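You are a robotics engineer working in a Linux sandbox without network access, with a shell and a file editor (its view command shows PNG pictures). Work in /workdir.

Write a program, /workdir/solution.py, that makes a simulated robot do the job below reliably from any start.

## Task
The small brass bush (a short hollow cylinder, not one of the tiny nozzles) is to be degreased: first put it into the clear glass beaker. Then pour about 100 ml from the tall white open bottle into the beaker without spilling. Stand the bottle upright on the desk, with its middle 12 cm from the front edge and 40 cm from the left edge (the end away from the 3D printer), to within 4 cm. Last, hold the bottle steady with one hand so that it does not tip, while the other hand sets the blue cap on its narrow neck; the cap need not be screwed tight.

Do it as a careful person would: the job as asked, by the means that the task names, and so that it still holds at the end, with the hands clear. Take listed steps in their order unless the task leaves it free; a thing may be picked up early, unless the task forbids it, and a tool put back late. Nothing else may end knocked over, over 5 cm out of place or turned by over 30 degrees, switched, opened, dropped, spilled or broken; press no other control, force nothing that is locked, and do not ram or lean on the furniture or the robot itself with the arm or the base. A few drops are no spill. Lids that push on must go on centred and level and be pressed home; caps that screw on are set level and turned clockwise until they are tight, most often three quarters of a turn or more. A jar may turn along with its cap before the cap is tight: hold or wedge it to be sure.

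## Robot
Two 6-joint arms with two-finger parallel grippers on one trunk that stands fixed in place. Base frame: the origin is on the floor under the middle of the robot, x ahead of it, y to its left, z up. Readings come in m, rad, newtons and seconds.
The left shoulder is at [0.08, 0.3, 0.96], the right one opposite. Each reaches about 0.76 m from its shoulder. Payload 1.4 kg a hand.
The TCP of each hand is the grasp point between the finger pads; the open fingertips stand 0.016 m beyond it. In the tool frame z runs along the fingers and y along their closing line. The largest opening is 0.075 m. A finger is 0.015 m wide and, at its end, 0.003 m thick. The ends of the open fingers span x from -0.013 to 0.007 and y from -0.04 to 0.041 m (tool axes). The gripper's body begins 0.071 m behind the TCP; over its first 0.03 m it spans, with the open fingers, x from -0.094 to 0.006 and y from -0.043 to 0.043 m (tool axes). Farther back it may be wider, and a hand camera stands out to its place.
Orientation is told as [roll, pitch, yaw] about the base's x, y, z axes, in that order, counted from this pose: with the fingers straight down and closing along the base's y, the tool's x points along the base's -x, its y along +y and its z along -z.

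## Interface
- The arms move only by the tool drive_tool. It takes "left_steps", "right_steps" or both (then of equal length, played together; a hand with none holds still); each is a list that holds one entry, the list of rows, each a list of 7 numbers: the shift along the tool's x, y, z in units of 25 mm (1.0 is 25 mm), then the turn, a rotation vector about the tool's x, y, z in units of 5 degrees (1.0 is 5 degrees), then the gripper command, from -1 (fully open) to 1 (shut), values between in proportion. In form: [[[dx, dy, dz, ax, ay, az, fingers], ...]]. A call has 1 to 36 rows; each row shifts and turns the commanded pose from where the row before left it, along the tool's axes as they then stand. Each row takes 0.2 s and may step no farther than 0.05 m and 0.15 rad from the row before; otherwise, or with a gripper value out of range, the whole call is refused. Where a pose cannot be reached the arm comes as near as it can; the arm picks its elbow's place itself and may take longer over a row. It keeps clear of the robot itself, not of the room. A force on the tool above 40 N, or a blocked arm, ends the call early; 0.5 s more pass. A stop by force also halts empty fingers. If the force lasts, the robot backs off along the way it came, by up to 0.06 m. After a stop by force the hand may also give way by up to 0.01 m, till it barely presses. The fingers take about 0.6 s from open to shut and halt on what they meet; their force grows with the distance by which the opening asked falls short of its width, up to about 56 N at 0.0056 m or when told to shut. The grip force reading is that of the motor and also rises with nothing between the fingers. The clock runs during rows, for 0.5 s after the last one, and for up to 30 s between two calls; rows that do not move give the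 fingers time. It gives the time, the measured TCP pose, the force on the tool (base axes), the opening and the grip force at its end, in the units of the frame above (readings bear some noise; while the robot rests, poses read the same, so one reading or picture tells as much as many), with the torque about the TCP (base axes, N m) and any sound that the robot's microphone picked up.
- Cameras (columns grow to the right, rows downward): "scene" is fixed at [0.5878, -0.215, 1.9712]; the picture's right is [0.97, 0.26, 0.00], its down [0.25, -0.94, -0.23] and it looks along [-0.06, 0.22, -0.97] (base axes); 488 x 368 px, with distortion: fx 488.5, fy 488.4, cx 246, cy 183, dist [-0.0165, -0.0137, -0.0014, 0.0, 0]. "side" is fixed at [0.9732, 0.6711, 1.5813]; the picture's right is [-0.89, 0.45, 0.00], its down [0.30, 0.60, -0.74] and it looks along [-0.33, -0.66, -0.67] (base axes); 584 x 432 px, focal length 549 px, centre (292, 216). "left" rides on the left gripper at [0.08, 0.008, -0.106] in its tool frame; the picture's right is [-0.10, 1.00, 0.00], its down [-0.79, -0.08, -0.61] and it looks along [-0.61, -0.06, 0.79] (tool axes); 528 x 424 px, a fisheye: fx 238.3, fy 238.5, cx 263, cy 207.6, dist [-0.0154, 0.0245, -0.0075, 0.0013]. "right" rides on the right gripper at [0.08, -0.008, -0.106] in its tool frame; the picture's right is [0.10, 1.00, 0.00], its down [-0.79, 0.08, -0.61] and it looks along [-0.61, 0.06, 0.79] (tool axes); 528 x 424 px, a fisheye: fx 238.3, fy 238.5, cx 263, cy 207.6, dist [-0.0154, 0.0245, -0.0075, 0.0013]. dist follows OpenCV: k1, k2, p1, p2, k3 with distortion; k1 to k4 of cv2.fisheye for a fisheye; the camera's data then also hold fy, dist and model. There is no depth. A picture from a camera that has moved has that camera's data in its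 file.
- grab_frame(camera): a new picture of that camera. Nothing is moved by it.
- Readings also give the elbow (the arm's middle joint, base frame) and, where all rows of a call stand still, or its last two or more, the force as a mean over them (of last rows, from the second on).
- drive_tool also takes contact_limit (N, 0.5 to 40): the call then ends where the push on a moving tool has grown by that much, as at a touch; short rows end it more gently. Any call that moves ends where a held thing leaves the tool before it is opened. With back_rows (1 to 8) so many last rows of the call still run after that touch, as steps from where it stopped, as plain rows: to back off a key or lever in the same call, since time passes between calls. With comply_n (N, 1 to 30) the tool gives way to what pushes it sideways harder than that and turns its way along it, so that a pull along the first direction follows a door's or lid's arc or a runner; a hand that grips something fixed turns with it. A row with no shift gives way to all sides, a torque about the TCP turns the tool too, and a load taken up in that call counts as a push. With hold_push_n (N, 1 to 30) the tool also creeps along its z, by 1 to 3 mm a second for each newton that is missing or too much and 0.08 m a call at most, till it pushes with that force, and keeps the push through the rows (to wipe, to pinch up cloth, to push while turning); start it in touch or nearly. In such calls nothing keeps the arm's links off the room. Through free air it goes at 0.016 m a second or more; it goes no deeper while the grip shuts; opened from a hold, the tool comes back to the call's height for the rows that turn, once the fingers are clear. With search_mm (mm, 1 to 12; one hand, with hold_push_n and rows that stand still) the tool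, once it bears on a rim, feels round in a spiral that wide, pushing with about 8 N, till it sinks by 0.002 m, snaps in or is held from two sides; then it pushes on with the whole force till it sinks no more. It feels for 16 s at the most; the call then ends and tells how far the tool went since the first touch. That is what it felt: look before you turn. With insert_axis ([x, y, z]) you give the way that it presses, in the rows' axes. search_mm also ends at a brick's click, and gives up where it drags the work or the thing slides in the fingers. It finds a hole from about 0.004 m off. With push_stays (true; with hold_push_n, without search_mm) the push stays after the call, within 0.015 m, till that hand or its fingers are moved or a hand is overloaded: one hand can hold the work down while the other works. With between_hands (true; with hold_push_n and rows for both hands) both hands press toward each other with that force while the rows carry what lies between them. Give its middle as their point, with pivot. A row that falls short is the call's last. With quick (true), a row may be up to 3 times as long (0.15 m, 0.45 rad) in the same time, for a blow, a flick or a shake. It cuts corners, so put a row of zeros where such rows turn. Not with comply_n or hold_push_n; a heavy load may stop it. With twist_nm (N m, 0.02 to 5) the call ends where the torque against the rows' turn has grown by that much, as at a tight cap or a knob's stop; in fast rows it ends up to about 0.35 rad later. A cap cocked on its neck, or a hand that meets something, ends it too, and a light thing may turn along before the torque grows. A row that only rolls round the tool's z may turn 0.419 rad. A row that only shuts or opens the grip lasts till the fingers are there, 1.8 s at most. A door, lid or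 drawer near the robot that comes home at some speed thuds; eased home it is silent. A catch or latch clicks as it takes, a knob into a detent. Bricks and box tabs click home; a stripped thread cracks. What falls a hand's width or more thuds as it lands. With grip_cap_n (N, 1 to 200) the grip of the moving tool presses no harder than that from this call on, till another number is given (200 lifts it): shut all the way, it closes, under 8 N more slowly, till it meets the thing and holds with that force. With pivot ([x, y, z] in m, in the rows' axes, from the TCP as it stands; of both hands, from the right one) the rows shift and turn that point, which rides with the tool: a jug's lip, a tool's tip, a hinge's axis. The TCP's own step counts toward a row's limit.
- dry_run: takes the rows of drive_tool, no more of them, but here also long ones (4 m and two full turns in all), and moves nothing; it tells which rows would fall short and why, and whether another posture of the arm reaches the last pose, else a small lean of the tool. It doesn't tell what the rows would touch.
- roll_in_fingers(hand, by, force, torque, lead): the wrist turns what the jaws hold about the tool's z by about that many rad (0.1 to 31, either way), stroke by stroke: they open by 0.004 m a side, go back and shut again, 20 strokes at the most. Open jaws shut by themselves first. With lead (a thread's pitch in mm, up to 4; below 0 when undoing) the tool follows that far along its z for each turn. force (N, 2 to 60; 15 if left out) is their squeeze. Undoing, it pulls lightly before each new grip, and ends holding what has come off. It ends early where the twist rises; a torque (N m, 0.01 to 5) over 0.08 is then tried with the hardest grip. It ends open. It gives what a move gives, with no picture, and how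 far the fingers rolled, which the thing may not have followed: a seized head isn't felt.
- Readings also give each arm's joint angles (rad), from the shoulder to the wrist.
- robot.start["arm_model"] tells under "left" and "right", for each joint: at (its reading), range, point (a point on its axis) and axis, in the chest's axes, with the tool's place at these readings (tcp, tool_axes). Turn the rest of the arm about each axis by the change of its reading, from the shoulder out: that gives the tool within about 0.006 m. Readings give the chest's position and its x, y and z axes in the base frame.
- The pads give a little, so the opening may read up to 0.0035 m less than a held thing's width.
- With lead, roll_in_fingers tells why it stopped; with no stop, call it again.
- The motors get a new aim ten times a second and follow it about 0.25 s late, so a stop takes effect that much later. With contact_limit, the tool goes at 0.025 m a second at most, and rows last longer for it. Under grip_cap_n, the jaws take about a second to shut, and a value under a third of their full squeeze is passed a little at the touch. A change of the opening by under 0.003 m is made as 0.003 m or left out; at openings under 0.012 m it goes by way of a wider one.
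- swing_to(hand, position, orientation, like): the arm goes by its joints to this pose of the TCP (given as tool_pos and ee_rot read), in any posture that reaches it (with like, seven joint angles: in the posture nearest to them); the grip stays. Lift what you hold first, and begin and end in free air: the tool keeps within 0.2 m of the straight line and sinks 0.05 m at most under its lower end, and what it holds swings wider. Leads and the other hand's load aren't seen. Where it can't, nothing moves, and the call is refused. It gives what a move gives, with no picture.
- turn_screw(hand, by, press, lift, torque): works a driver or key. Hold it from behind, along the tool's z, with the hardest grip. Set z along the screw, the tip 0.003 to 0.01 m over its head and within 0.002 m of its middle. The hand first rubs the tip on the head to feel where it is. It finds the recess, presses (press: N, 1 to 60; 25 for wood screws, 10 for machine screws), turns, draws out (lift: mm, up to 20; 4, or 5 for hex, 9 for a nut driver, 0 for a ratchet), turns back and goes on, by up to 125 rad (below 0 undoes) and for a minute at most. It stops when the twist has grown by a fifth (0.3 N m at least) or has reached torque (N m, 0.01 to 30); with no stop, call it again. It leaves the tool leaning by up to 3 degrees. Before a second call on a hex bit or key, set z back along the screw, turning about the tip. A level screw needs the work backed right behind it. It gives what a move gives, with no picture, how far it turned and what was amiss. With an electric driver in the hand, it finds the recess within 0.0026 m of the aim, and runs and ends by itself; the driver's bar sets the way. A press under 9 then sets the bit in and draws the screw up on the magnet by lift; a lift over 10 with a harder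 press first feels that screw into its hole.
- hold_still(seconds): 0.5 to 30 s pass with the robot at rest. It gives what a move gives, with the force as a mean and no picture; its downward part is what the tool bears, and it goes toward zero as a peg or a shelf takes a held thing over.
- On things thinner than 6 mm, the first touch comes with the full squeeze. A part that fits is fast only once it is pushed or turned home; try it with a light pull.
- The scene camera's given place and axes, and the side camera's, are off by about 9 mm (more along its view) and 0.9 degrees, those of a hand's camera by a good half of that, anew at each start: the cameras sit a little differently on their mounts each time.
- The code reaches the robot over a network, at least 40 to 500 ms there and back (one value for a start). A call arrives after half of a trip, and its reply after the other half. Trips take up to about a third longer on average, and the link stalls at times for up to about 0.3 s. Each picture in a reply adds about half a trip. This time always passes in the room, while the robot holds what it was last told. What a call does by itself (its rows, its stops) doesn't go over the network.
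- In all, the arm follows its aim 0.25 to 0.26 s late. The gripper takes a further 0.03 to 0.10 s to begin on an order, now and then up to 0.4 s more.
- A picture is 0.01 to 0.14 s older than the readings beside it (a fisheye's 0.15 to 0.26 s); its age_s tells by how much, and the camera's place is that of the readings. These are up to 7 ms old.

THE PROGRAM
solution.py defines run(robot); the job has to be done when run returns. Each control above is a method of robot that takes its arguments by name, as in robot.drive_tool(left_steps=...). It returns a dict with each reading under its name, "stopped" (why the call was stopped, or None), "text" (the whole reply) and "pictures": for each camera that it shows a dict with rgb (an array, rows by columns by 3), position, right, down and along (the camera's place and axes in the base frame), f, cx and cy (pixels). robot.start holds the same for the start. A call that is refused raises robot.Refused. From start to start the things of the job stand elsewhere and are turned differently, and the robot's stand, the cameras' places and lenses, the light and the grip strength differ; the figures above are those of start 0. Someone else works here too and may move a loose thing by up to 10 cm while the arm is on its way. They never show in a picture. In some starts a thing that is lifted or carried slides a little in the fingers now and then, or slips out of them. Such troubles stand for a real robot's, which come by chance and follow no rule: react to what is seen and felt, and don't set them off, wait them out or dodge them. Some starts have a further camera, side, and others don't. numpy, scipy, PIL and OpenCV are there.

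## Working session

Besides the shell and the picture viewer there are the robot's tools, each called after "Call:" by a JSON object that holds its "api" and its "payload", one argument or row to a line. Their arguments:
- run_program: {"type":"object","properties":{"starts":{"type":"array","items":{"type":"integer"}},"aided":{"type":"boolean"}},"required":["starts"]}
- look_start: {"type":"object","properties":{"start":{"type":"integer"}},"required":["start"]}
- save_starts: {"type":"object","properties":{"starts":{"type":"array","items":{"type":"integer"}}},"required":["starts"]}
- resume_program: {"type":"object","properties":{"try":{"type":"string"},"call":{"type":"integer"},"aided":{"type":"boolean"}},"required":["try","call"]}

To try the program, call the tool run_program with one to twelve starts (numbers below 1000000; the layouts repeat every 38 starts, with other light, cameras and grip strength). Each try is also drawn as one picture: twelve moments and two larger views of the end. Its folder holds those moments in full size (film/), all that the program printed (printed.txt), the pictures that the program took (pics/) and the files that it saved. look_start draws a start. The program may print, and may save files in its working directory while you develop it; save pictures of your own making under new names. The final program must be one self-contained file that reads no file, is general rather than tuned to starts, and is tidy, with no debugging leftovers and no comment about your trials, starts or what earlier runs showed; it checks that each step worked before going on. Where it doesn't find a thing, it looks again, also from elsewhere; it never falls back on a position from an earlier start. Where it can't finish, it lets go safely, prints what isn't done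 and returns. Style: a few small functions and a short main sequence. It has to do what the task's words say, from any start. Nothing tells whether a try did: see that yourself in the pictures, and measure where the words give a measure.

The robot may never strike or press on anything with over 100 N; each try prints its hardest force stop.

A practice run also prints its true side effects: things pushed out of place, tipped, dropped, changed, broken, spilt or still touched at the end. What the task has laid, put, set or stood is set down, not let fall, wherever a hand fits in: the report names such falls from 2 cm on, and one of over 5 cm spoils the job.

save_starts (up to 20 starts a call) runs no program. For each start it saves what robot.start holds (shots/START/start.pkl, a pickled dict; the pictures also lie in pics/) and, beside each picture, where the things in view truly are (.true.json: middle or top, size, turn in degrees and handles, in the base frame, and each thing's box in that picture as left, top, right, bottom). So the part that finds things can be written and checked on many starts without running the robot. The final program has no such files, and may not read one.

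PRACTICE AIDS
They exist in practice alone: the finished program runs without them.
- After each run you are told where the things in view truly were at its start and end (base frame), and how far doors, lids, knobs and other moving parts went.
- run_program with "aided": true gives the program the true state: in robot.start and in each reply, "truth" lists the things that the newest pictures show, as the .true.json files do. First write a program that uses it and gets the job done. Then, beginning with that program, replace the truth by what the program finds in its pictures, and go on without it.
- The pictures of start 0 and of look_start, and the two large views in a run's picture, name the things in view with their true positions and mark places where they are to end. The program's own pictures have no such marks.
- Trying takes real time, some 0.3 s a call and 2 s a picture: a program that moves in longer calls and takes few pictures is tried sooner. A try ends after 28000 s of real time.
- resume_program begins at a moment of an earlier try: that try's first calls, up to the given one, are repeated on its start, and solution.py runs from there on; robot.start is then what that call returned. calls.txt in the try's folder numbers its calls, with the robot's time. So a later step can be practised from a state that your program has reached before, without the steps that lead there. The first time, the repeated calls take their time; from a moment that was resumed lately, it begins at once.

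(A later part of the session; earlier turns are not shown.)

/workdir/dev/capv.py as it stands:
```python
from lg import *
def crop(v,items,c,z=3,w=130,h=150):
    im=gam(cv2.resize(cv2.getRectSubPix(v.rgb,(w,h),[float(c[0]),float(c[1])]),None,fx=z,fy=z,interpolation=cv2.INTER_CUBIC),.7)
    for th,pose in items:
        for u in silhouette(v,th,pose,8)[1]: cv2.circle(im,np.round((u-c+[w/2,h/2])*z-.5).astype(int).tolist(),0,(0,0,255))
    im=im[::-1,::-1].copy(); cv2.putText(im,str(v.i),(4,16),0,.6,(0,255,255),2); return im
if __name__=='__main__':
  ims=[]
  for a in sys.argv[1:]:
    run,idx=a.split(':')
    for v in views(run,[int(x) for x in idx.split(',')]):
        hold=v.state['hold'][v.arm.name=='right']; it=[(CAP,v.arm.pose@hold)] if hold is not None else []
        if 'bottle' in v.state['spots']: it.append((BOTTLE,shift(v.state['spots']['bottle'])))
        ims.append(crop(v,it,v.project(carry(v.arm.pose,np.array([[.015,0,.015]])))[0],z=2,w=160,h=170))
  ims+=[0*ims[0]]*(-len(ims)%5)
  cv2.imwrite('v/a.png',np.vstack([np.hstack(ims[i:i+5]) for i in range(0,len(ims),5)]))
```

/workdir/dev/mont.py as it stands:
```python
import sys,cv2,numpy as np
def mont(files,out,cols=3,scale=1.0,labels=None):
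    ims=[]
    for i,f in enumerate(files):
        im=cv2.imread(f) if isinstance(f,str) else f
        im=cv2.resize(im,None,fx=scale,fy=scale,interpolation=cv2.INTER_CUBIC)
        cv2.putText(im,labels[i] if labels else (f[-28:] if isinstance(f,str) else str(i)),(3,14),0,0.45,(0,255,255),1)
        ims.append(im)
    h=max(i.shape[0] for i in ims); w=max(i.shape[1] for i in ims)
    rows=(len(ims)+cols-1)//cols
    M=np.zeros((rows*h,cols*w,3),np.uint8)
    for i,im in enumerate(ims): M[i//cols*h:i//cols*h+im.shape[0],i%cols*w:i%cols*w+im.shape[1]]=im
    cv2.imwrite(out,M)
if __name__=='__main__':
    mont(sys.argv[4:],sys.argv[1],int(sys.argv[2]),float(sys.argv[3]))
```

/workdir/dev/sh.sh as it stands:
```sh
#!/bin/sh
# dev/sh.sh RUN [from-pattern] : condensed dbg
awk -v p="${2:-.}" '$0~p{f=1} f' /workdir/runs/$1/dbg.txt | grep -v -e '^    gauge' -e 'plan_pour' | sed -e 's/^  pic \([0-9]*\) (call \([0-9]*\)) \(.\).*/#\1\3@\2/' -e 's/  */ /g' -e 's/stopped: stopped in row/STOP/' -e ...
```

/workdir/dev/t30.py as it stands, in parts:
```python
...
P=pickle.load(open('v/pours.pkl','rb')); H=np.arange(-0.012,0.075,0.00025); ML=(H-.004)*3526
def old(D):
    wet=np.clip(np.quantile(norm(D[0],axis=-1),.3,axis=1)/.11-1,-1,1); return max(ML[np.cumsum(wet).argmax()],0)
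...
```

```bash
cd /workdir && cat dev/src/25_arm.py dev/src/60_cap.py dev/src/70_main.py
```

```text
# ---------------------------------------------------------------- arms

FULL_OPENING = 0.075
PLAY = radians([0.23, 0.62, 0.3, 0.3, 0.33, 0.27])      # by how much each soft joint trails its command
SAG = radians([0, 0.65, 0.55, 1.3, 0, 0])               # how far the bottle's weight draws each joint down


@dataclass
class Hand:
    """How wide a hand is open, what it holds, that thing's pose in the tool's frame, and how finely to model it."""
    opening: float = FULL_OPENING
    load: Thing = None
    hold: np.ndarray = None
    spacing: float = 0.032


class Arm:
    """One arm. Joint angles are as read; poses are true ones, by the calibration so far."""

    def __init__(self, robot, name):
        self.robot, self.name = robot, name
        self.side = 1 if name == 'left' else -1
        self.base = np.array([0.06, 0.3 * self.side, 0.96])
        self.errors, self.tips = np.zeros(len(USUAL_ERRORS)), []
        self.note(robot.start)
        self.mount = inv(skeleton(self.base, self.joints)[1]) @ camera_pose(robot.start['pictures'][name])
        self.home, self.aim, self.grip = self.joints, self.joints, -1.0
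        self.load, self.hold = None, None       # the held thing and its pose in the tool's frame
        self.misses = 0                         # grasps in a row that came up empty

    def note(self, reply):
        bearing = Rotation.from_euler('xyz', reply[f'{self.name}_ee_rot']).as_rotvec()
        self.joints = solve_joints(self.base, shift(reply[f'{self.name}_tool_pos']) @ turn(bearing) @ turn(Y, np.pi))
        self.opening, self.time = reply[f'{self.name}_grip_width'], reply['time']

    @property
    def pose(self):
        return arm_model(self.base, self.joints, self.errors)[1]

    @property
    def hand(self):
        return Hand(self.opening, self.load, self.hold)

    @property
    def holds(self):
        """Whether the fingers are still as far apart as the load is wide."""
        return self.load is not None and self.opening > 1.6 * self.load.radius - 0.003

    def azimuth(self, spot):
        return np.arctan2(spot[1] - self.base[1], spot[0] - self.base[0])

    def joints_for(self, poses):
        joints = solve_joints(self.base + self.errors[15:], poses)
        return joints - joint_errors(joints, self.errors)

    def room(self, poses):
        """About how far each pose is within reach."""
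        joints = self.joints_for(poses)
        above = 0.1 * (joints - JOINT_LOW)
        above[..., 2] = 0.002 + (np.cos(LEAST_BEND / 2) - np.cos((joints[..., 2] - ELBOW_KINK).clip(0) / 2)) / 2
        return np.minimum(above, 0.1 * (JOINT_HIGH - joints)).min(-1)

    def paced(self, way, speed):
        """One set of joint angles for each row along a way, which starts and ends gently."""
        way = np.concatenate([np.linspace(a, b, 8) for a, b in zip(way, way[1:])])
        tools, steps = skeleton(self.base, way)[1], abs(np.diff(way, axis=0))
        moves = inv(tools[:-1]) @ tools[1:]
        effort = np.max([steps.max(1) / 0.1, steps[:, 2] / (0.15 * np.maximum(way[1:, 2] - ELBOW_KINK, 0.2)),
                         norm(place(moves), axis=1) / 0.035, norm(rotation_vector(moves), axis=1) / 0.12], 0)
        effort = np.r_[0, np.cumsum(effort / speed + 1e-9)]
        index = np.arange(int(effort[-1]) + 1)
        if len(index) > 2:
            index = np.arange(len(index) + 2)
        pace = np.minimum(np.minimum(index + 1, len(index) - index), 3)
        return np.stack([np.interp(np.cumsum(pace) / pace.sum() * effort[-1], effort, q) for q in way.T], -1)

    def drive(self, aims, **options):
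        """Commands these joint angles, one set a row. Tells whether all rows ran."""
        for first in range(0, len(aims), 36):
            tools = skeleton(self.base, np.vstack([self.aim, aims[first:first + 36]]))[1]
            moves = inv(tools[:-1]) @ tools[1:]
            rows = np.c_[place(moves) / 0.025, rotation_vector(moves) / radians(5), np.full(len(moves), self.grip)]
            reply = self.robot.drive_tool(**{f'{self.name}_steps': [rows.tolist()]}, **options)
            self.note(reply)
            astray = 'out of reach' in reply['text'] or norm(place(tools[-1] - skeleton(self.base, self.joints)[1])) > 0.045
            halted = reply['stopped'] or astray
            self.aim = self.joints if halted else aims[first:first + 36][-1]
            if astray and not reply['stopped']:         # the rows are steps, so the commanded pose has to be known again
                with suppress(self.robot.Refused):
                    self.note(self.robot.swing_to(hand=self.name, position=reply[f'{self.name}_tool_pos'],
                                                  orientation=reply[f'{self.name}_ee_rot'], like=reply[f'{self.name}_joint angles']))
            if self.load is not None and not self.holds:
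                lost, self.load = self.load, None
                raise Setback(f'the {lost.name} does not stay in the fingers')
            if halted:
                return False
        return True

    def command(self, aims, speed):
        aims = solve_joints(self.base, skeleton(self.base, aims)[1], LEAST_BEND).clip(JOINT_LOW - 0.025, JOINT_HIGH + 0.025)
        return self.drive(self.paced(np.vstack([self.aim, aims]), speed))

    def follow(self, way, speed=1.0):
        """Goes through these joint angles. The command leads each joint by as much as it trails."""
        way, sag = np.vstack([self.joints, way]), SAG * (self.load is BOTTLE)
        leads = [(self.aim + sag - self.joints).clip(-PLAY - 0.02, PLAY + 0.02)]
        for step in np.diff(way, axis=0):
            usual = PLAY * np.clip(step / 0.005, -1, 1)
            afresh = abs(step) > np.where((usual - leads[-1]) * step > 0, 0.001, 0.02)
            leads.append(np.where(afresh, usual, leads[-1]))
        return self.command(way - sag + [leads[1], *leads[1:]], speed)

    def press(self, pose, depth):
        """Edges toward the pose's place in plan and pushes deeper by depth. Gives how far the hand has sunk."""
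        height = place(self.pose)[2]
        self.command(self.aim - self.joints + self.joints_for(shift(Z * (height - depth - place(pose)[2])) @ pose), 0.1)
        return height - place(self.pose)[2]

    def reach(self, poses, speed):
        """Goes through these poses, and on to the last if it is stopped on the way."""
        way = self.joints_for(poses).reshape(-1, 6)
        for _ in range(3):
            if self.follow(way, speed):
                return
            way = way[min(abs(way - self.joints).max(1).argmin() + 1, len(way) - 1):]
        raise Trouble(f'the {self.name} arm is blocked')

    def settle(self, pose, within=0.002, tries=5):
        """Corrects the command until the hand is at the pose."""
        for _ in range(tries):
            if norm(place(self.pose - pose)) < within and norm(rotation_vector(inv(pose) @ self.pose)) < 10 * within:
                break
            self.follow(self.joints_for(pose))

    def glide(self, pose, stride=1.0, speed=0.5):
        """Goes straight to the pose, aiming anew after each stride. Tells whether nothing stopped it."""
        return all(self.follow(self.joints_for(line(self.pose, goal)), speed) for goal in line(self.pose, pose, stride))

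    def land(self, pose):
        """Sinks from a pose just above the desk until the hand, or its load, rests on it lightly."""
        self.follow(self.joints_for(shift(-0.005 * Z) @ pose), 0.1)
        DBG('  land', (1e3 * place(self.pose - pose)).round(1), 'elbow', np.degrees(self.joints[2]).round())
        for _ in range(3):
            sunk = self.press(pose, 0.004)
            DBG('  land', (1e3 * place(self.pose - pose)).round(1))
            if sunk < 0.002:
                break

    def rise(self):
        """Goes straight up out of the things on the desk, as far as the arm reaches."""
        poses = shift(np.outer(np.arange(0.02, DESK_HEIGHT + 0.23 - place(self.pose)[2], 0.02), Z)) @ self.pose
        poses = poses[np.cumprod(self.room(poses) > 0).astype(bool)]
        if len(poses):
            self.follow(self.joints_for(poses), 0.7)

    def rest(self, rows=1, **options):
        return self.drive(np.tile(self.aim, (rows, 1)), **options)

    def open(self, width=FULL_OPENING):
        self.grip = max(1 - 2 * width / FULL_OPENING, -1.0)
        self.load = None
        self.rest(2)

    def squeeze(self, force):
        self.grip = 1.0
        if not self.rest(5, grip_cap_n=force):
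            self.rest(5, grip_cap_n=force)

    def look(self, rows=1):
        if rows:
            self.rest(rows)
        return View(self, self.robot.grab_frame(camera=self.name)['pictures'][self.name], self.opening)


# ---------------------------------------------------------------- the cap

SEAT_DEPTH = 0.009          # how far the cap sinks over the neck
CAP_RELEASE = 0.045         # the opening that lets go of it


def on_neck(gap):
    return shift(np.multiply.outer(BOTTLE.height + np.asarray(gap), Z))


def plan_seat(scene, arm, hold, steadying):
    """What speaks against the best way to bring the cap onto the neck in plain sight, and the cap's spin in it.

    steadying gives the joint angles of the other arm.
    """
    spot, spins = scene.spots[BOTTLE], turn(Z, radians(np.arange(0, 360, 6)))
    ways = shift(spot) @ on_neck([0.025, -SEAT_DEPTH]) @ spins[:, None] @ inv(hold)
    space = scene.space(arm, [BOTTLE], other=(steadying, Hand(2 * BOTTLE.radius, spacing=0.008)))
    sight = space.sight_gaps(place(ways[:, 1] @ arm.mount), spot + 0.135 * Z)
    faults = (risk(space.margins(ways, Hand(CAP_RELEASE, CAP, hold, 0.012))) + np.exp(-sight.clip(0) / 0.012)
              + 0.02 * abs(arm.joints_for(ways[:, 0])[:, 4]))
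    return best_of(faults, spins)


def plan_steady(scene, arm, hold):
    """What speaks against the other hand's best grasp of the bottle while this arm brings the cap; and the way to it."""
    holder, best = scene.partner(arm), (np.inf, None)
    for tilt, height in ((85, 0.104), (90, 0.109), (85, 0.097), (90, 0.104), (80, 0.091), (75, 0.083)):
        for fault, way in zip(*side_grasps(scene, holder, tilt, height, -0.005)):
            if fault < min(best[0], 0.7):
                fault += plan_seat(scene, arm, hold, holder.joints_for(shift(scene.spots[BOTTLE]) @ way[-1]))[0]
                best = (fault, way) if fault < best[0] else best
    DBG('  plan_steady', round(best[0], 2), best[1] is not None and (np.degrees([np.arctan2(best[1][-1][1, 2], best[1][-1][0, 2]), np.arccos(-best[1][-1][2, 2])]).round(), best[1][-1][2, 3].round(3)))
    return best


def plan_cap(scene):
    """The arm, the opening and the way to a grasp of the cap that also serves for setting it on. Flat grasps serve best."""
    spot, later, options = scene.spots[CAP], copy(scene), []
    later.spots = {BEAKER: scene.spots[BEAKER], BOTTLE: scene.corner + GOAL}
    for tilts in ((48,), (53,), (35, 42), (0, 15, 25)):
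        for arm in scene.free_arms():
            faults, ways = pinches(arm, CAP, spot, 0.055, tilts, (0,))
            fault, way = best_of(faults + risk(scene.space(arm, [CAP]).margins(shift(spot) @ ways, Hand(0.055))), ways)
            if fault < np.inf:
                options.append((fault + min(plan_steady(later, arm, inv(way[-1]))[0], 1.5), arm, 0.055, way))
                DBG('  plan_cap', round(fault, 2), arm.name, 'tilt', np.degrees(np.arccos(-way[-1][2, 2])).round())
        if any(option[0] < 0.6 for option in options):
            break
    return choose(options, 'the cap is out of reach')[1:]


def sight_neck(arm, bottle):
    """The bottle's pose, as the hand that brings the cap sees it."""
    view = arm.look().without(carry(arm.pose @ arm.hold, thing_points(CAP)), 2)
    for _ in range(2):
        pose, _, share = measure([view], BOTTLE, bottle, (0.004, 0.004, 0.003), 0.005, spans=(10, 6, 3, 2))
        DBG('  neck', (1e3 * place(pose - bottle)).round(1), round(share, 2), 'cap off', (1e3 * (place(arm.pose @ arm.hold) - place(pose @ on_neck(0)))).round(1), 'elbow', np.degrees(arm.joints[2]).round())
        if share > 0.42:
            return pose
        bottle = shift(search([view], BOTTLE, place(bottle)[:2] - 0.025, place(bottle)[:2] + 0.025, 5)[0])
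    raise Setback('the neck is not in plain sight')


def seat_cap(arm, foot, spin, start):
    """Lays the cap on the neck, start ahead of its middle, and slides it along the line of sight. Tells whether it sank."""
    bottle = shift(foot)
    forward = unit(place(bottle - arm.pose @ arm.mount) * [1, 1, 0])
    DBG('  forward', forward.round(2))

    def tool(gap, ahead=start):
        return shift(place(bottle @ on_neck(gap)) + ahead * forward) @ spin @ inv(arm.hold)

    def depth():
        gap = place(arm.pose @ arm.hold - bottle @ on_neck(0))
        arm.look(); DBG('  gap', (1e3 * gap).round(1))
        return -gap[2]

    arm.glide(tool(0.03))
    check_hold(arm)
    for gap in (0.015, 0.007):
        bottle = sight_neck(arm, bottle)
        arm.settle(tool(gap), 0.001, 4)
    bottle = sight_neck(arm, bottle)
    arm.follow(arm.joints_for(tool(-0.002)), 0.1)
    for ahead in (0, 0, 0.001, 0.002, 0.003, 0.004, 0.005, 0.006):
        if depth() > SEAT_DEPTH / 3:
            break
        arm.press(tool(0, start + ahead), 0.001 if ahead else 0.003)
    for _ in range(3):
        if not SEAT_DEPTH / 3 < depth() < SEAT_DEPTH:
            break
        arm.press(arm.pose, 0.003)
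    with suppress(Setback):
        bottle = sight_neck(arm, bottle)
    return depth() > SEAT_DEPTH / 2


def cap_shows(view, cap):
    """Whether the cap shows at about this pose."""
    pose, _, share = measure([view], CAP, cap, 0.004, 0.02, spans=(12, 8, 5, 3, 2))
    DBG('  cap_shows', (1e3 * place(pose - cap)).round(1), round(share, 2))
    return share > 0.3


def set_cap(scene):
    if norm(scene.spots.get(BOTTLE, np.zeros(3)) - scene.corner - GOAL) > 0.028:
        stand_bottle(scene)
    withdraw(scene)
    arm = scene.holder(CAP)
    if arm and plan_steady(scene, arm, arm.hold)[0] > 1.1:      # a fresh grasp, by either hand, may leave more room
        set_down(scene, arm, scene.corner + DESK_MIDDLE, 0.12)
        withdraw(scene)
    arm = pick_up(scene, CAP, plan_cap, 22)
    withdraw(scene)
    holder = scene.partner(arm)
    _, way = choose([plan_steady(scene, arm, arm.hold)], 'the two hands have no room at the bottle')
    holder.open()
    foot = close_in(scene, holder, BOTTLE, way)
    holder.squeeze(25)
    scene.spots[BOTTLE] = on_desk(place(holder.pose @ inv(way[-1])))      # the hand may have shifted it
    if holder.opening < 1.6 * BOTTLE.radius:
        raise Setback('the bottle is not held')
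    _, spin = choose([plan_seat(scene, arm, arm.hold, holder.joints)], 'the two hands have no room at the bottle')
    scene.travel(arm, shift(scene.spots[BOTTLE]) @ on_neck(0.03) @ spin @ inv(arm.hold))
    if not any(seat_cap(arm, scene.spots[BOTTLE], spin, start) for start in (0, -0.006, -0.003)):
        raise Setback('the cap does not sink over the neck')
    cap = arm.pose @ arm.hold
    arm.open(CAP_RELEASE)
    arm.glide(shift(0.035 * Z) @ arm.pose)
    on_bottle = cap_shows(arm.look(), cap)
    scene.park(arm)
    holder.open()
    holder.glide(shift(foot) @ way[0], 0.02)
    if not (on_bottle or cap_shows(holder.look(), cap)):
        raise Setback('the cap is not seen on the bottle')
    scene.loose.remove(CAP)


# ---------------------------------------------------------------- the job

STEPS = ((drop_bush, 'put the bush into the beaker'), (pour, 'pour 100 ml into the beaker'),
         (stand_bottle, 'stand the bottle at its place'), (set_cap, 'set the cap on the bottle'))


def attempt(scene, step, tries=8):
    """Does a step; after a setback it clears the hands away, finds what is lost and begins the step anew."""
    for tries_left in reversed(range(tries)):
        try:
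            withdraw(scene)
            for thing in scene.loose:
                if thing not in scene.spots and not scene.holder(thing):
                    scene.seek(thing)
            return step(scene)
        except Setback as setback:
            print(f'Setback: {setback}.'); DBG('SETBACK', setback)
            if not tries_left:
                raise


def let_go(scene):
    """Sets down whatever is still held and clears the hands away."""
    withdraw(scene)
    for arm in scene.arms:
        if arm.load is not None:
            with suppress(Trouble):
                set_down(scene, arm, scene.corner + DESK_MIDDLE, 0.12)
            withdraw(scene)


def run(robot):
    scene = Scene([Arm(robot, 'left'), Arm(robot, 'right')])
    remaining = list(STEPS)
    try:
        survey(scene)
        DBG(scene.corner, [len(a.tips) for a in scene.arms])
        while remaining:
            attempt(scene, remaining[0][0])
            remaining.pop(0)
        print('The job is done.')
    except (Trouble, robot.Refused) as trouble:
        print(f'Stopped: {trouble}. Not done: ' + '; '.join(words for _, words in remaining) + '.'); DBG('TROUBLE', trouble)
    let_go(scene)
```

```bash
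cd /workdir && cat dev/t29.py dev/t30.py; cat dev/src/28_plan.py
```

```text
from pours import *
P=all_pours()
H=np.arange(-0.012,0.075,0.00025)
for d in sorted(glob.glob('runs/01[678]*')+glob.glob('runs/02[1-9]*')+glob.glob('runs/0[3-9]*')):
    run=d[5:]
    if run in P or not os.path.exists(d+'/dbg.txt'): continue
    V,foot=pour_views(run)
    if V is None: continue
    for v in V: v.rgb=np.uint8(v.rgb.clip(0,255)); v.state=v.last=v.other=v.lines=v.free=None
    P[run]=dict(foot=foot,eye=place(V[0].camera),ang=[v.ang for v in V[1:]])
    far=np.arctan2(*(foot-place(V[0].camera))[1::-1])+radians(np.linspace(-60,60,49))
    ring=place(turn(Z,np.array([far,far+np.pi]))@shift(BEAKER_BORE*X))
    pts=foot+ring[:,None]+H[:,None,None]*Z
    sur=foot+thing_points(BEAKER)*np.linspace(1.5,3,8)[:,None,None]*[1,1,.2]
    S=[(sample(L,v.project(pts)),sample(L,v.project(sur))) for v in V for L in [cv2.GaussianBlur(v.logs,(0,0),.6)]]
    P[run]['D']=np.float16([a-S[0][0]-np.median(b-S[0][1],axis=(0,1)) for a,b in S[1:]])
pickle.dump(P,open('v/pours.pkl','wb'))
import pickle,numpy as np,sys
from numpy.linalg import norm
P=pickle.load(open('v/pours.pkl','rb')); H=np.arange(-0.012,0.075,0.00025); ML=(H-.004)*3526
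def old(D):
    wet=np.clip(np.quantile(norm(D[0],axis=-1),.3,axis=1)/.11-1,-1,1); return max(ML[np.cumsum(wet).argmax()],0)
def new(D,k=8):
    lo,hi=D[:,:-2*k],D[:,2*k:]
    far=norm(lo[0],axis=-1)-norm(hi[0],axis=-1)
    near=np.minimum(norm(lo[1]-hi[1],axis=-1),norm(lo[1],axis=-1))
    e=far.clip(-.2,.2).mean(-1)+near.clip(0,.2).mean(-1)
    return max(ML[k:-k][e.argmax()],0),e.max()
if __name__=='__main__':
  for run,p in P.items():
    D=np.float32(p['D']); print(run[:3]+run[9:].rjust(4),' '.join('%d/%d(%d)'%(old(d),new(d)[0],100*new(d)[1]) for d,a in zip(D,p['ang']) if a>80 or a==0))


# ---------------------------------------------------------------- clearance

def box(low, high):
    """A block: its middle, its half sizes, and a radius that is added round its plan."""
    return [*np.add(low, high) / 2, *np.subtract(high, low) / 2, 0]


def post(x, y, radius, height, foot=0.0):
    return [x, y, foot + height / 2, 0, 0, height / 2, radius]


TRUNK = box((-0.4, -0.45, 0), (0.17, 0.45, 0.94))
# The workplace, from the desk's front left corner.
FURNISHINGS = np.array([
    box((0.05, 0.09, -0.7), (0.7, 1, 0.17)),         # next desk
    box((0.68, -2, -0.7), (1, 1, 2)),                # wall
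    box((0.47, -2, 0.41), (1, 1, 2)),                # bins on the wall
    box((0.16, -2, 0), (0.7, -0.75, 0.7)),           # printer
    box((0.03, -2, 0), (0.2, -0.76, 0.15)),          # its base
    box((0.2, -0.72, 0), (0.32, -0.61, 0.25)),       # test tower and spray bottle
    post(0.412, -0.553, 0.085, 0.075),               # bowl
    post(0.061, -0.585, 0.055, 0.010),               # note pad
    post(0.268, -0.452, 0.045, 0.015),               # nozzle packet
    post(0.158, -0.092, 0.028, 0.005),               # key tags
    post(0.25, -0.113, 0.028, 0.005)])


def block_distance(points, block):
    x, y, up = np.moveaxis(abs(points - np.float32(block[:3])) - np.float32(block[3:6]), -1, 0)
    flat = np.hypot(x.clip(0), y.clip(0)) + np.maximum(x, y).clip(None, 0) - np.float32(block[6])
    return np.hypot(flat.clip(0), up.clip(0)) + np.maximum(flat, up).clip(None, 0)


def between(a, b, spacing):
    """Evenly spread blends of two arrays of points, ends included."""
    return np.linspace(a, b, int(norm(a - b, axis=-1).max() / spacing) + 2)


@lru_cache(maxsize=None)
def hand_points(opening, spacing):
    """Points on the hand, in the tool's frame."""
    points = []
    for part in hand_parts(opening):
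        for a, b in zip(part, part[1:]):
            sheet = between(a, b, spacing)
            sheet = between(sheet[..., [0, 3], :], sheet[..., [1, 2], :], spacing)
            points.append(between(sheet[..., 0, :], sheet[..., 1, :], spacing).reshape(-1, 3))
    return np.unique(np.concatenate(points).round(5), axis=0)


def thing_points(thing):
    rings = np.concatenate([between(np.array(a), np.array(b), 0.03)[:-1] for a, b in zip(thing.profile, thing.profile[1:])]
                           + [[thing.profile[-1]]])
    return carry(turn(Z, np.arange(12) * np.pi / 6), rings[:, :1] * X + rings[:, 1:] * Z).reshape(-1, 3)


def arm_balls(arm, joints, hand):
    """Balls that cover the arm from its elbow on, and its load: middles, radii, and which may touch the desk."""
    bones, tool = arm_model(arm.base, joints, arm.errors)
    unturned = arm_model(arm.base, joints * [1, 1, 1, 1, 0, 0], arm.errors)[1]
    links = np.concatenate([np.linspace(bones[..., 1, :], bones[..., 2, :], 6, axis=-2), bones[..., 3:, :],
                            carry(unturned, np.array([[-0.105, 0, -0.175]]))], -2)
    camera = place(arm.mount) + np.outer([0.005, -0.025, -0.055], X) - 0.005 * Z
    own = hand_points(hand.opening, hand.spacing)
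    held = np.zeros((0, 3)) if hand.load is None else carry(hand.hold, thing_points(hand.load))
    middles = np.concatenate([links, carry(tool, np.concatenate([camera, own, held]))], -2)
    counts = [links.shape[-2], len(camera), len(own), len(held)]
    low = np.r_[np.zeros(sum(counts[:2]), bool), own[:, 2] > -0.025, np.ones(len(held), bool)]
    return np.float32(middles), np.repeat([0.04, 0.013, 0, 0], counts), low


def risk(margins):
    """What speaks against a way that has these margins."""
    return np.where(margins > 0, np.exp(-margins.clip(0) / 0.005), np.inf)


def best_of(faults, ways):
    """The least fault and its way."""
    return (faults.min(), ways[faults.argmin()]) if len(faults) else (np.inf, None)


def choose(options, complaint):
    """The option that begins with the least fault."""
    best = min(options, key=lambda option: option[0], default=(np.inf,))
    if best[0] == np.inf:
        raise Trouble(complaint)
    return best


class Space:
    """What one arm has to keep clear of: the desk, some blocks and the other arm."""

    def __init__(self, arm, blocks, other):
        self.arm, self.blocks = arm, blocks
        middles, radii, _ = other
        self.trees = {radius: cKDTree(middles[..., radii == radius, :].reshape(-1, 3)) for radius in set(radii)}

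    def apart(self, points):
        """How far points are from the other arm."""
        return np.min([tree.query(points, distance_upper_bound=0.09 + radius)[0] - radius - 0.004
                       for radius, tree in self.trees.items()], 0)

    def sight_gaps(self, eyes, target):
        """How far the other arm stays from the lines of sight to a target."""
        return self.apart(np.linspace(eyes, target, 12, axis=-2)[..., :-2, :]).min(-1)

    def gaps(self, joints, hand, landing=False):
        """The least gap at each set of joint angles. In landing, fingertips and load may near the desk."""
        middles, radii, low = arm_balls(self.arm, joints, hand)
        gaps = middles[..., 2] - DESK_HEIGHT + landing * (0.006 + 0.02 * low)
        for block in self.blocks:
            gaps = np.minimum(gaps, block_distance(middles, block))
        return (np.minimum(gaps, self.apart(middles)) - radii).min(-1)

    def margins(self, ways, hand):
        """For each row of poses, the least gap or spare reach; 0.025 and more count as plenty."""
        margins = np.minimum(self.arm.room(ways).min(-1), 0.025)
        for part in np.array_split(np.flatnonzero(margins > 0), len(ways) // 100 + 1):
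            if len(part):
                gaps = self.gaps(self.arm.joints_for(ways[part]), hand, landing=True)
                margins[part] = np.minimum(margins[part], gaps.min(-1))
        return margins

    def route(self, goal, hand):
        """Joint angles of a short way to the goal with clearance, by two random via points; or None."""
        arm, chance = self.arm, np.random.default_rng(0)
        ends = np.array([arm.joints, arm.joints_for(goal)])
        end_poses = arm_model(arm.base, ends, arm.errors)[1]
        end_gaps = self.gaps(ends, hand)
        offsets, spread = np.zeros((1, 2, 5)), np.array([0.08, 0.08, 0.08, 0.3, 0.2])
        for attempt in range(7):
            vias = shift(offsets[..., :3] + place(end_poses)) @ turn(Z, offsets[..., 3]) @ shift(-place(end_poses)) @ end_poses
            vias = solve_joints(arm.base, skeleton(arm.base, arm.joints_for(vias @ turn(Y, offsets[..., 4])))[1], least_bend=0.5)
            vias = vias.clip(JOINT_LOW, JOINT_HIGH)
            if not attempt:
                vias = ends[None]
            knots = np.stack(np.broadcast_arrays(ends[0], vias[:, 0], vias[:, 1], ends[1]), 1)
            ways = np.concatenate([np.linspace(knots[:, i], knots[:, i + 1], n, axis=1) for i, n in enumerate((8, 18, 8))], 1)
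            track = place(arm_model(arm.base, ways, arm.errors)[1])
            from_ends = (norm(track[:, :, None] - place(end_poses), axis=-1) - 0.02).clip(0)
            wanted = (end_gaps + 0.4 * from_ends).min(-1).clip(None, 0.03)
            lack = ((wanted - self.gaps(ways, hand)) / (wanted.clip(0) + 0.005)).max(1).clip(0.1)
            length = (norm(np.diff(track, axis=1), axis=-1) + 0.1 * abs(np.diff(ways, axis=1)).max(-1)).sum(1)
            best = np.argmin(length + 1.5 * lack)
            if lack[best] < 0.2 and attempt != 1:
                break
            guess = offsets[best] if attempt else np.array([-0.02, 0, 0.06, 0, 0])
            offsets = np.r_[offsets[best, None], guess + spread * 0.8 ** attempt * chance.normal(size=(50, 2, 5))]
        return knots[best, 1:] if lack[best] < 0.6 else None
```

```bash
cd /workdir && grep -n "pour " runs/021_start119/dbg.txt | cut -c1-110 | head -60; grep -n "plan_watch\|poured" runs/021_start*/dbg.txt | cut -c1-160
```

```text
36:  plan_pour 0.13 [80 -40] 0.012 0.0
38:  plan_pour 0.26 [80 -40] 0.0 0.0
40:  plan_pour 0.12 [80 -40] 0.012 0.0
42:  plan_pour 0.76 [90 -40] 0.012 0.011
44:  plan_pour 0.13 [-90 40] 0.012 0.0
46:  plan_pour 0.22 [-90 40] 0.012 0.0
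48:  plan_pour 0.12 [-90 40] 0.012 0.0
50:  plan_pour 0.44 [-90 40] 0.012 0.011
66:  plan_pour 0.16 [70 -50] 0.012 0.0
76:  plan_pour 0.13 [80 -40] 0.012 0.0
78:  plan_pour 0.29 [90 -40] 0.0 0.0
80:  plan_pour 0.12 [80 -40] 0.012 0.0
82:  plan_pour 0.89 [100 -50] 0.012 0.02
84:  plan_pour 0.13 [-90 40] 0.012 0.0
86:  plan_pour 0.22 [-80 40] 0.012 0.0
88:  plan_pour 0.12 [-90 40] 0.012 0.0
90:  plan_pour 0.44 [-90 40] 0.012 0.011
105:  plan_pour 0.14 [80 -40] 0.012 0.0
119:  plan_pour 0.14 [80 -40] 0.012 0.0
138:  pour 77.5 true 77.4 ml 0.0 rate 0.0 t 407.9 [-0.2 -0.4 -1.7]
140:  pour 80.0 true 79.9 ml 0.0 rate 0.0 t 409.6 [-0.4 -1.3 -4.1]
142:  pour 82.5 true 82.4 ml 0.0 rate 0.0 t 411.1 [-1.5 -0.7 -3.5]
144:  pour 85.0 true 84.9 ml 14.1 rate 8.3 t 412.8 [-0.9 0.3 -1.7]
146:  pour 86.5 true 86.6 ml 26.4 rate 8.2 t 414.3 [1.4 0.9 -0.5]
148:  pour 88.0 true 88.0 ml 31.7 rate 3.8 t 415.7 [0 -1.5 -0.7]
150:  pour 89.5 true 90.0 ml 53.8 rate 14.7 t 417.2 [0.5 0.1 -1.8]
152:  pour 90.5 true 90.6 ml 62.6 rate 5.9 t 418.7 [0.7 0.1 0.8]
154:  pour 91.9 true 92.2 ml 70.5 rate 5.7 t 420.1 [0.6 -1.4 0.3]
156:  pour 93.0 true 93.4 ml 79.3 rate 5.5 t 421.7 [1.8 0.6 0.3]
158:  pour 93.8 true 93.9 ml 93.4 rate 9.4 t 423.2 [1.8 0.6 1.4]
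162:  pour 92.7 true 92.7 ml 87.3 rate 0.6 t 429.8 [3.1 -1.3 2.9]
164:  pour 93.6 true 93.8 ml 91.7 rate 2.9 t 431.3 [0.9 -0.8 -1.4]
166:  pour 94.0 true 94.4 ml 94.3 rate 1.8 t 432.8 [0.8 0.2 2.2]
168:  pour 94.4 true 94.3 ml 97.0 rate 1.8 t 434.3 [2.3 1.4 3.1]
170:  pour 94.7 true 95.0 ml 118.1 rate 14.1 t 435.8 [1.3 -1 0.7]
runs/021_start118/dbg.txt:53:  plan_watch 0.62 around 0.0 0.3 0.21 shown 1.0 0.93 False -0.52
runs/021_start118/dbg.txt:88:  poured 113.70228846458961
runs/021_start119/dbg.txt:67:  plan_watch 0.59 around 345.0 0.36 0.21 shown 1.0 1.0 False -0.45
runs/021_start119/dbg.txt:106:  plan_watch 0.6 around 0.0 0.36 0.13 shown 1.0 1.0 False -0.36
runs/021_start119/dbg.txt:120:  plan_watch 0.6 around 0.0 0.36 0.13 shown 1.0 0.99 False -0.36
runs/021_start119/dbg.txt:160:  poured 84.61565653178762
runs/021_start119/dbg.txt:172:  poured 135.73761568640927
runs/021_start122/dbg.txt:77:  plan_watch 0.66 around 255.0 0.3 0.21 shown 1.0 1.0 False -0.68
runs/021_start122/dbg.txt:110:  poured 84.61565653178762
runs/021_start122/dbg.txt:116:  poured 104.00674448698895
runs/021_start126/dbg.txt:67:  plan_watch 0.54 around 0.0 0.36 0.21 shown 1.0 1.0 False -0.34
runs/021_start126/dbg.txt:104:  poured 97.83685286487945
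runs/021_start131/dbg.txt:79:  plan_watch 0.66 around 30.0 0.36 0.21 shown 1.0 1.0 False -0.57
runs/021_start131/dbg.txt:93:  plan_watch 0.57 around 15.0 0.36 0.21 shown 1.0 0.96 False -0.34
runs/021_start131/dbg.txt:130:  poured 106.65098375360732
runs/021_start132/dbg.txt:91:  plan_watch 0.59 around 0.0 0.36 0.21 shown 1.0 1.0 False -0.37
runs/021_start132/dbg.txt:128:  poured 113.70228846458961
runs/021_start133/dbg.txt:52:  plan_watch 0.66 around 345.0 0.3 0.21 shown 1.0 1.0 False -0.68
runs/021_start133/dbg.txt:87:  poured 104.00674448698895
runs/021_start134/dbg.txt:54:  plan_watch 0.69 around 345.0 0.3 0.21 shown 1.0 1.0 False -0.67
runs/021_start134/dbg.txt:89:  poured 104.88815757586174
runs/021_start135/dbg.txt:54:  plan_watch 0.57 around 0.0 0.36 0.21 shown 1.0 1.0 False -0.42
runs/021_start135/dbg.txt:65:  plan_watch 0.64 around 345.0 0.3 0.21 shown 1.0 0.99 False -0.64
runs/021_start135/dbg.txt:100:  poured 102.24391830924338
runs/021_start137/dbg.txt:67:  plan_watch 0.66 around 30.0 0.3 0.21 shown 1.0 1.0 False -0.68
runs/021_start137/dbg.txt:102:  poured 98.71826595375224
```

```bash
cd /workdir && cat > dev/t31.py <<'E'
from t30 import *
for run,p in P.items():
    D=np.float32(p['D']); e=p['eye']-p['foot']
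    print(run[:3]+run[9:].rjust(4),'h%.2f a%.2f'%(e[2],norm(e[:2])),' '.join('%.1f:%d'%(a,old(d)) for d,a in zip(D,p['ang']) if (a>79 or a==0) ))
E
cd dev && ln -sfn ../v v 2>/dev/null; cd .. && PYTHONPATH=dev python3 dev/t31.py; rm -f dev/v
```

```text
016   1 h0.21 a0.31 79.8:0 82.4:0 85.1:17 86.7:34 88.0:52 88.8:68 89.9:82 89.9:94 0.0:106
016  11 h0.17 a0.31 80.0:0 82.7:1 84.0:19 85.5:43 87.0:59 88.0:81 88.8:93 0.0:96
016  14 h0.21 a0.30 79.9:0 82.6:0 85.0:10 86.5:37 87.4:53 88.2:68 89.1:82 89.1:88 89.0:95 0.0:104
016  26 h0.18 a0.31 79.9:0 82.4:9 84.0:27 85.6:41 87.2:59 88.0:80 88.1:94 0.0:98
016   3 h0.20 a0.36 80.1:0 82.4:11 84.0:22 85.4:40 87.3:60 88.0:74 88.6:89 88.5:99 0.0:104
016   6 h0.21 a0.36 80.1:0 82.4:0 84.8:0 87.1:13 88.9:37 89.8:58 90.8:70 91.0:83 91.1:94 0.0:98
016   9 h0.21 a0.30 80.0:0 82.3:0 85.0:18 86.7:44 87.3:59 88.0:76 88.2:84 87.9:92 88.2:97 0.0:102
017  38 h0.20 a0.30 79.9:0 82.4:0 85.1:12 86.3:37 87.2:54 88.1:67 88.6:78 89.0:90 0.0:99
017  48 h0.21 a0.36 79.9:0 82.5:0 85.1:28 85.7:34 86.9:49 87.9:64 88.9:78 88.9:90 0.0:96
017  51 h0.22 a0.26 79.9:0 82.5:0 84.9:18 86.4:43 87.7:59 88.0:74 88.7:82 89.2:94 0.0:98
017  63 h0.21 a0.37 80.2:0 82.6:10 84.0:23 85.8:39 86.8:58 88.2:72 88.7:89 0.0:96
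018  40 h0.18 a0.25 80.5:0 82.9:0 85.5:23 87.1:44 88.3:59 89.3:74 89.9:89 0.0:91
018  45 h0.21 a0.30 80.2:0 83.0:6 84.7:17 86.1:36 87.6:58 88.7:70 89.4:88 0.0:98
018  48 h0.21 a0.36 81.3:0 84.0:0 86.1:26 87.9:44 89.4:66 89.9:82 90.6:93 0.0:102
018  63 h0.20 a0.37 81.5:0 84.1:16 85.6:32 87.0:49 88.4:66 89.7:88 0.0:97
018  68 h0.21 a0.30 79.1:0 81.4:0 84.0:7 85.7:37 87.1:52 88.5:67 89.3:84 90.2:98 0.0:108
018  92 h0.21 a0.35 80.8:0 83.5:0 85.8:0 88.1:7 89.9:31 91.8:52 93.2:74 93.6:91 0.0:99
021 118 h0.21 a0.30 80.8:0 83.7:11 85.0:32 86.9:52 88.1:74 88.9:87 90.1:95 0.0:108
021 119 h0.14 a0.35 79.9:0 82.4:0 84.9:18 86.6:29 88.0:38 90.0:60 90.6:67 92.2:84 93.4:88 93.9:98 0.0:96 92.7:97 93.8:99 94.4:102 94.3:107 95.0:121 0.0:146
021 122 h0.22 a0.31 80.7:0 83.2:19 84.7:34 86.3:52 87.7:72 88.1:87 0.0:84 87.1:84 88.4:96 0.0:101
021 126 h0.21 a0.36 81.7:0 84.1:0 86.5:0 89.1:18 90.5:42 91.1:59 92.3:68 93.7:86 0.0:96
021 131 h0.20 a0.36 81.0:0 83.3:0 86.1:12 87.6:39 88.5:54 89.9:68 90.7:84 91.8:97 0.0:110
021 132 h0.21 a0.36 81.4:0 83.6:7 85.3:26 86.7:44 88.3:58 89.8:76 90.9:89 90.6:101 0.0:115
021 133 h0.21 a0.30 81.4:0 84.0:9 85.9:29 87.2:49 88.3:62 89.3:76 89.3:93 0.0:99
021 134 h0.21 a0.30 81.5:0 83.7:8 85.4:29 86.8:49 88.1:66 88.3:81 88.4:88 0.0:98
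021 135 h0.20 a0.30 81.1:0 83.7:14 85.6:29 86.8:51 87.8:68 88.2:75 88.7:96 0.0:97
021 137 h0.21 a0.30 79.3:0 81.6:0 83.8:0 86.0:19 87.2:36 88.7:52 90.2:70 90.6:85 0.0:94
```

```bash
cd /workdir && sh dev/sh.sh 021_start136 | cut -c1-200 | head -70
```

```text
#0l@5 #1l@8 #2l@11 #3l@15 #4l@18 #5r@22 #6r@25 #7r@28 #8r@32 #9r@35 bottle 0.79 cap 0.97 brass bush 0.94 beaker 0.8 [0.349 0.299 0.75] [3, 3]
 plan_drop -0.24 [0 15] 0.0 depth 0.013
 plan_drop -0.18 [0 30] 0.008 depth 0.012
 plan_bush -0.16 left 0.04 yaw,tilt,roll [-88 30 0] z 0.0199 elbow [61 56 51]
#10l@42  watch brass bush 1.0 0.77 [-4.2 1.1 0.2]
#11l@46  glance brass bush 1.0 0.77 [0.5 0.4 0.9] elbow 63.0
 at [-0.6 0.1 -0.5]
#12l@56  glance brass bush 1.0 0.71 [0.1 0.9 -0] elbow 57.0
 at [1.2 -0.2 0.8]
 land [2.1 0.4 -2.3] elbow 54.0
 land [1.9 0.3 -2.7]
 landed [1.9 0.3 -2.7]
 grasped 0.0153
 [call 62 STOP 7 (left hand): the held thing left the tool; the commanded pose is now the measured one]
SETBACK the brass bush does not stay in the fingers
 plan_drop -0.24 [0 15] 0.0 depth 0.013
 plan_drop -0.18 [0 30] 0.008 depth 0.012
 plan_bush -0.18 left 0.04 yaw,tilt,roll [-88 30 0] z 0.0199 elbow [47 51 53]
 TRUE MOVE brass bush [-4 20 0] [0.563 0.155 0.758] 90
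#13l@70  watch brass bush 0.91 0.26 [-6.7 20 -0.8]
 MOVED brass bush [-0.007 0.02 -0.001]
SETBACK the brass bush is not where it was
 plan_drop -0.24 [0 15] 0.0 depth 0.013
 plan_drop -0.18 [0 30] 0.008 depth 0.012
 plan_bush -0.12 left 0.04 yaw,tilt,roll [14 52 -0] z 0.0176 elbow [106 107 107]
#14l@76  watch brass bush 0.96 0.18 None
SETBACK the brass bush is not where it was
#15l@82 #16l@85 #17l@88  seek brass bush left 0.8504793930828589 [0.561 0.156 0.75]
 plan_drop -0.24 [0 15] 0.0 depth 0.013
 plan_drop -0.18 [0 30] 0.008 depth 0.012
 plan_bush -0.12 left 0.04 yaw,tilt,roll [14 50 -0] z 0.0179 elbow [104 105 105]
#18l@94  watch brass bush 0.96 0.19 None
SETBACK the brass bush is not where it was
#19l@100 #20l@103 #21l@106  seek brass bush left 0.8336732847984238 [0.561 0.156 0.75]
 plan_drop -0.24 [0 15] 0.0 depth 0.013
 plan_drop -0.18 [0 30] 0.008 depth 0.012
 plan_bush -0.12 left 0.04 yaw,tilt,roll [14 50 -0] z 0.0179 elbow [104 105 105]
#22l@111  watch brass bush 0.97 0.13 None
SETBACK the brass bush is not where it was
#23l@117 #24l@120 #25l@123  seek brass bush left 0.8427895470188874 [0.5625 0.156 0.75]
 plan_drop -0.24 [0 15] 0.0 depth 0.013
 plan_drop -0.18 [0 30] 0.008 depth 0.012
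 plan_bush -0.12 left 0.04 yaw,tilt,roll [14 52 -0] z 0.0176 elbow [105 106 107]
#26l@128  watch brass bush 0.96 0.16 None
SETBACK the brass bush is not where it was
#27l@134 #28l@137 #29l@140  seek brass bush left 0.8516302970922196 [0.561 0.156 0.75]
 plan_drop -0.24 [0 15] 0.0 depth 0.013
 plan_drop -0.18 [0 30] 0.008 depth 0.012
 plan_bush -0.12 left 0.04 yaw,tilt,roll [14 50 -0] z 0.0179 elbow [104 105 105]
#30l@145  watch brass bush 0.96 0.21 None
SETBACK the brass bush is not where it was
#31l@151 #32l@154 #33l@157  seek brass bush left 0.8318508478565059 [0.561 0.156 0.75]
 plan_drop -0.24 [0 15] 0.0 depth 0.013
 plan_drop -0.18 [0 30] 0.008 depth 0.012
 plan_bush -0.12 left 0.04 yaw,tilt,roll [14 50 -0] z 0.0179 elbow [104 105 105]
#34l@162  watch brass bush 0.97 0.14 None
SETBACK the brass bush is not where it was
TROUBLE the brass bush is not where it was
```

```bash
cd /workdir && cat dev/rec.py; cat dev/bv.py; cat dev/off.py | head -60
```

```text
# ======== DEV recorder
import pickle as _pk, traceback as _tb
np.set_printoptions(formatter={'float':lambda x:'%.4g'%x}, linewidth=200)
_dbg=open('dbg.txt','w')
def DBG(*a,**k): print(*a,**k,file=_dbg,flush=True)
class _Rec:
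    def __init__(s, robot):
        s._r = robot; s.seen = {}; s.start = robot.start; s.Refused = robot.Refused; s.log = [('start', {}, robot.start)]
    def truth(s,r,cam):
        T={t['name']:t for t in r['truth']}; N={BUSH:'brass bush',BEAKER:'lab beaker',BOTTLE:'alcohol bottle',CAP:'alcohol bottle cap'}
        for th,n in N.items():
            if n not in T: continue
            c=np.array(T[n]['centre']); held=[a for a in SCENE.arms if a.load is th]
            if not held and th in s.seen and norm(c-s.seen[th])>.008: DBG('  TRUE MOVE',th.name,(1e3*(c-s.seen[th])).round(),c,T[n].get('tilt'))
            s.seen[th]=c
            if held: s.seen.pop(th)
            if held and held[0].name==cam and th is not BUSH: DBG('    true',th.name,'est-true',(1e3*(place(held[0].pose@held[0].hold@shift(Z*th.height/2))-c)).round(1),'tilt',T[n].get('tilt'),*(['cap-neck',(1e3*(c-T[N[BOTTLE]]['centre'])-[0,0,85.5]).round(1),T[N[BOTTLE]].get('tilt')] if th is CAP and N[BOTTLE] in T and c[2]>.89 else []))
    def __getattr__(s, n):
        def call(**kw):
            r = getattr(s._r, n)(**kw); s.log.append((n, kw, r))
            if n=='grab_frame' and 'SCENE' in globals():
                r['state']=dict(errors=[a.errors.copy() for a in SCENE.arms],spots={t.name:p.copy() for t,p in SCENE.spots.items()},hold=[a.hold for a in SCENE.arms])
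                if 'truth' in r: s.truth(r,kw['camera'])
                DBG('  pic %d (call %d) %s'%(sum(l[0]==n for l in s.log)-1,len(s.log)-1,kw['camera']))
            if r.get('stopped'): print('  [call %d %s stopped: %s]' % (len(s.log) - 1, n, r['stopped'])); DBG('  [call %d stopped: %s]' % (len(s.log) - 1, r['stopped']))
            return r
        return call
_init=Scene.__init__
def _i(s,arms):
    global SCENE; SCENE=s; _init(s,arms)
Scene.__init__=_i
_run = run
def run(robot):
    global REC
    REC = _Rec(robot)
    try: _run(REC)
    finally: _pk.dump(REC.log, open('log.pkl', 'wb'))
# python3 dev/bv.py THING RUN:i,j ... crops round a thing with expected (red) and fitted (green) outline
from capv import *
th={t.name.split()[-1]:t for t in NAMES}[sys.argv[1]]; ims=[]
for a in sys.argv[2:]:
    run,idx=a.split(':')
    for v in views(run,[int(x) for x in idx.split(',')]):
        spot=v.state['spots'][th.name]; S=Scene([v.arm,v.other]); f=S.find(v,th,spot); c=v.project(spot[None]+Z*th.height/2)[0]; w=int(np.ptp(v.project(spot+thing_points(th)),axis=0).max()*1.1+30); z=320/w
        im=gam(cv2.resize(cv2.getRectSubPix(v.rgb,(w,w),[float(c[0]),float(c[1])]),(320,320),interpolation=cv2.INTER_CUBIC),.6)
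        for p,col in ((spot,(0,0,255)),)+(((f[0],(0,255,0)),) if f else ()):
            for u in silhouette(v,th,shift(p),6)[1]: cv2.circle(im,np.round((u-c+w/2)*z-.5).astype(int).tolist(),1,col,-1)
        im=im[::-1,::-1].copy(); cv2.putText(im,run[9:]+':%d'%v.i,(4,16),0,.6,(0,255,255),2); ims.append(im)
        print(run,v.i,'eye',(place(v.camera)-spot)*1e3,'found',f and (f[0]-spot)*1e3,S.last)
ims+=[0*ims[0]]*(-len(ims)%5)
cv2.imwrite('v/a.png',np.vstack([np.hstack(ims[i:i+5]) for i in range(0,len(ims),5)]))
# offline helpers: load program parts and logs
import sys,pickle,glob,os,time
os.chdir('/workdir'); sys.path.insert(0,'dev')
_src=''.join(open(f).read() for f in sorted(glob.glob('dev/src/*.py')))
open('v/_all.py','w').write(_src); exec(compile(_src,'v/_all.py','exec'))
DBG=lambda *a,**k:None
from mont import mont
from summ import truth
np.set_printoptions(formatter={'float':lambda x:'%5.1f'%x},linewidth=220)
NAMES={BUSH:'brass bush',BEAKER:'lab beaker',BOTTLE:'alcohol bottle',CAP:'alcohol bottle cap'}
def tfoot(s,th): return np.r_[truth(s%38)[NAMES[th]]['centre'][:2],.75]
def gam(im,g=0.7): return (255*(np.clip(im,0,255)/255.)**g).astype(np.uint8)[...,::-1].copy()
class FakeArm:
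    def __init__(s,name,st):
        s.name=name; s.base=np.array([.06,.3 if name=='left' else -.3,.96]); s.errors=np.zeros(18); s.tips=[]
        T=shift(st[name+'_tool_pos'])@turn(Rotation.from_euler('xyz',st[name+'_ee_rot']).as_rotvec())@turn(Y,np.pi)
        s.mount=inv(T)@camera_pose(st['pictures'][name])
def loadviews(run):
    log=pickle.load(open(glob.glob(f'runs/{run}/log.pkl')[0],'rb')); st=log[0][2]
    arms={h:FakeArm(h,st) for h in('left','right')}; V=[]; last=st
    for n,k,r in log:
        if n=='grab_frame': h=k['camera']; V.append(View(arms[h],r['pictures'][h],last[h+'_grip_width']))
        elif 'left_tool_pos' in r: last=r
    return list(arms.values()),V
def draw(v,items=(),mask=True,z=2):
    im=cv2.resize(gam(v.rgb),None,fx=z,fy=z,interpolation=cv2.INTER_CUBIC)
    if mask:
        c,_=cv2.findContours(np.uint8(v.free>.5),cv2.RETR_LIST,cv2.CHAIN_APPROX_SIMPLE); cv2.polylines(im,[x*z for x in c],True,(255,0,255))
    for th,pose in items:
        for u in silhouette(v,th,pose,8)[1]: cv2.circle(im,np.round((u+.5)*z-.5).astype(int).tolist(),0,(0,0,255))
    return im[::-1,::-1].copy()
def manh(v):
    n,mid,sig=v.lines; R=v.camera[:3,:3]; n=n@R.T; mid=mid@R.T; best=np.zeros(3)
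    for step,k in((0.025,6),(0.008,3),(0.002,3)):
        G=best+step*np.stack(grid(*[np.arange(-k,k+1)]*3),-1); Rs=turn(G)[:,:3,:3]
        e=(np.abs(np.einsum('kij,nj->kni',Rs,n))/np.sqrt(1.05-np.einsum('kij,nj->kni',Rs,mid)**2)).min(2)
        sc=(np.exp(-0.5*e**2/(sig**2+(step/2)**2))/sig).sum(1); best=G[sc.argmax()]
    return best
```

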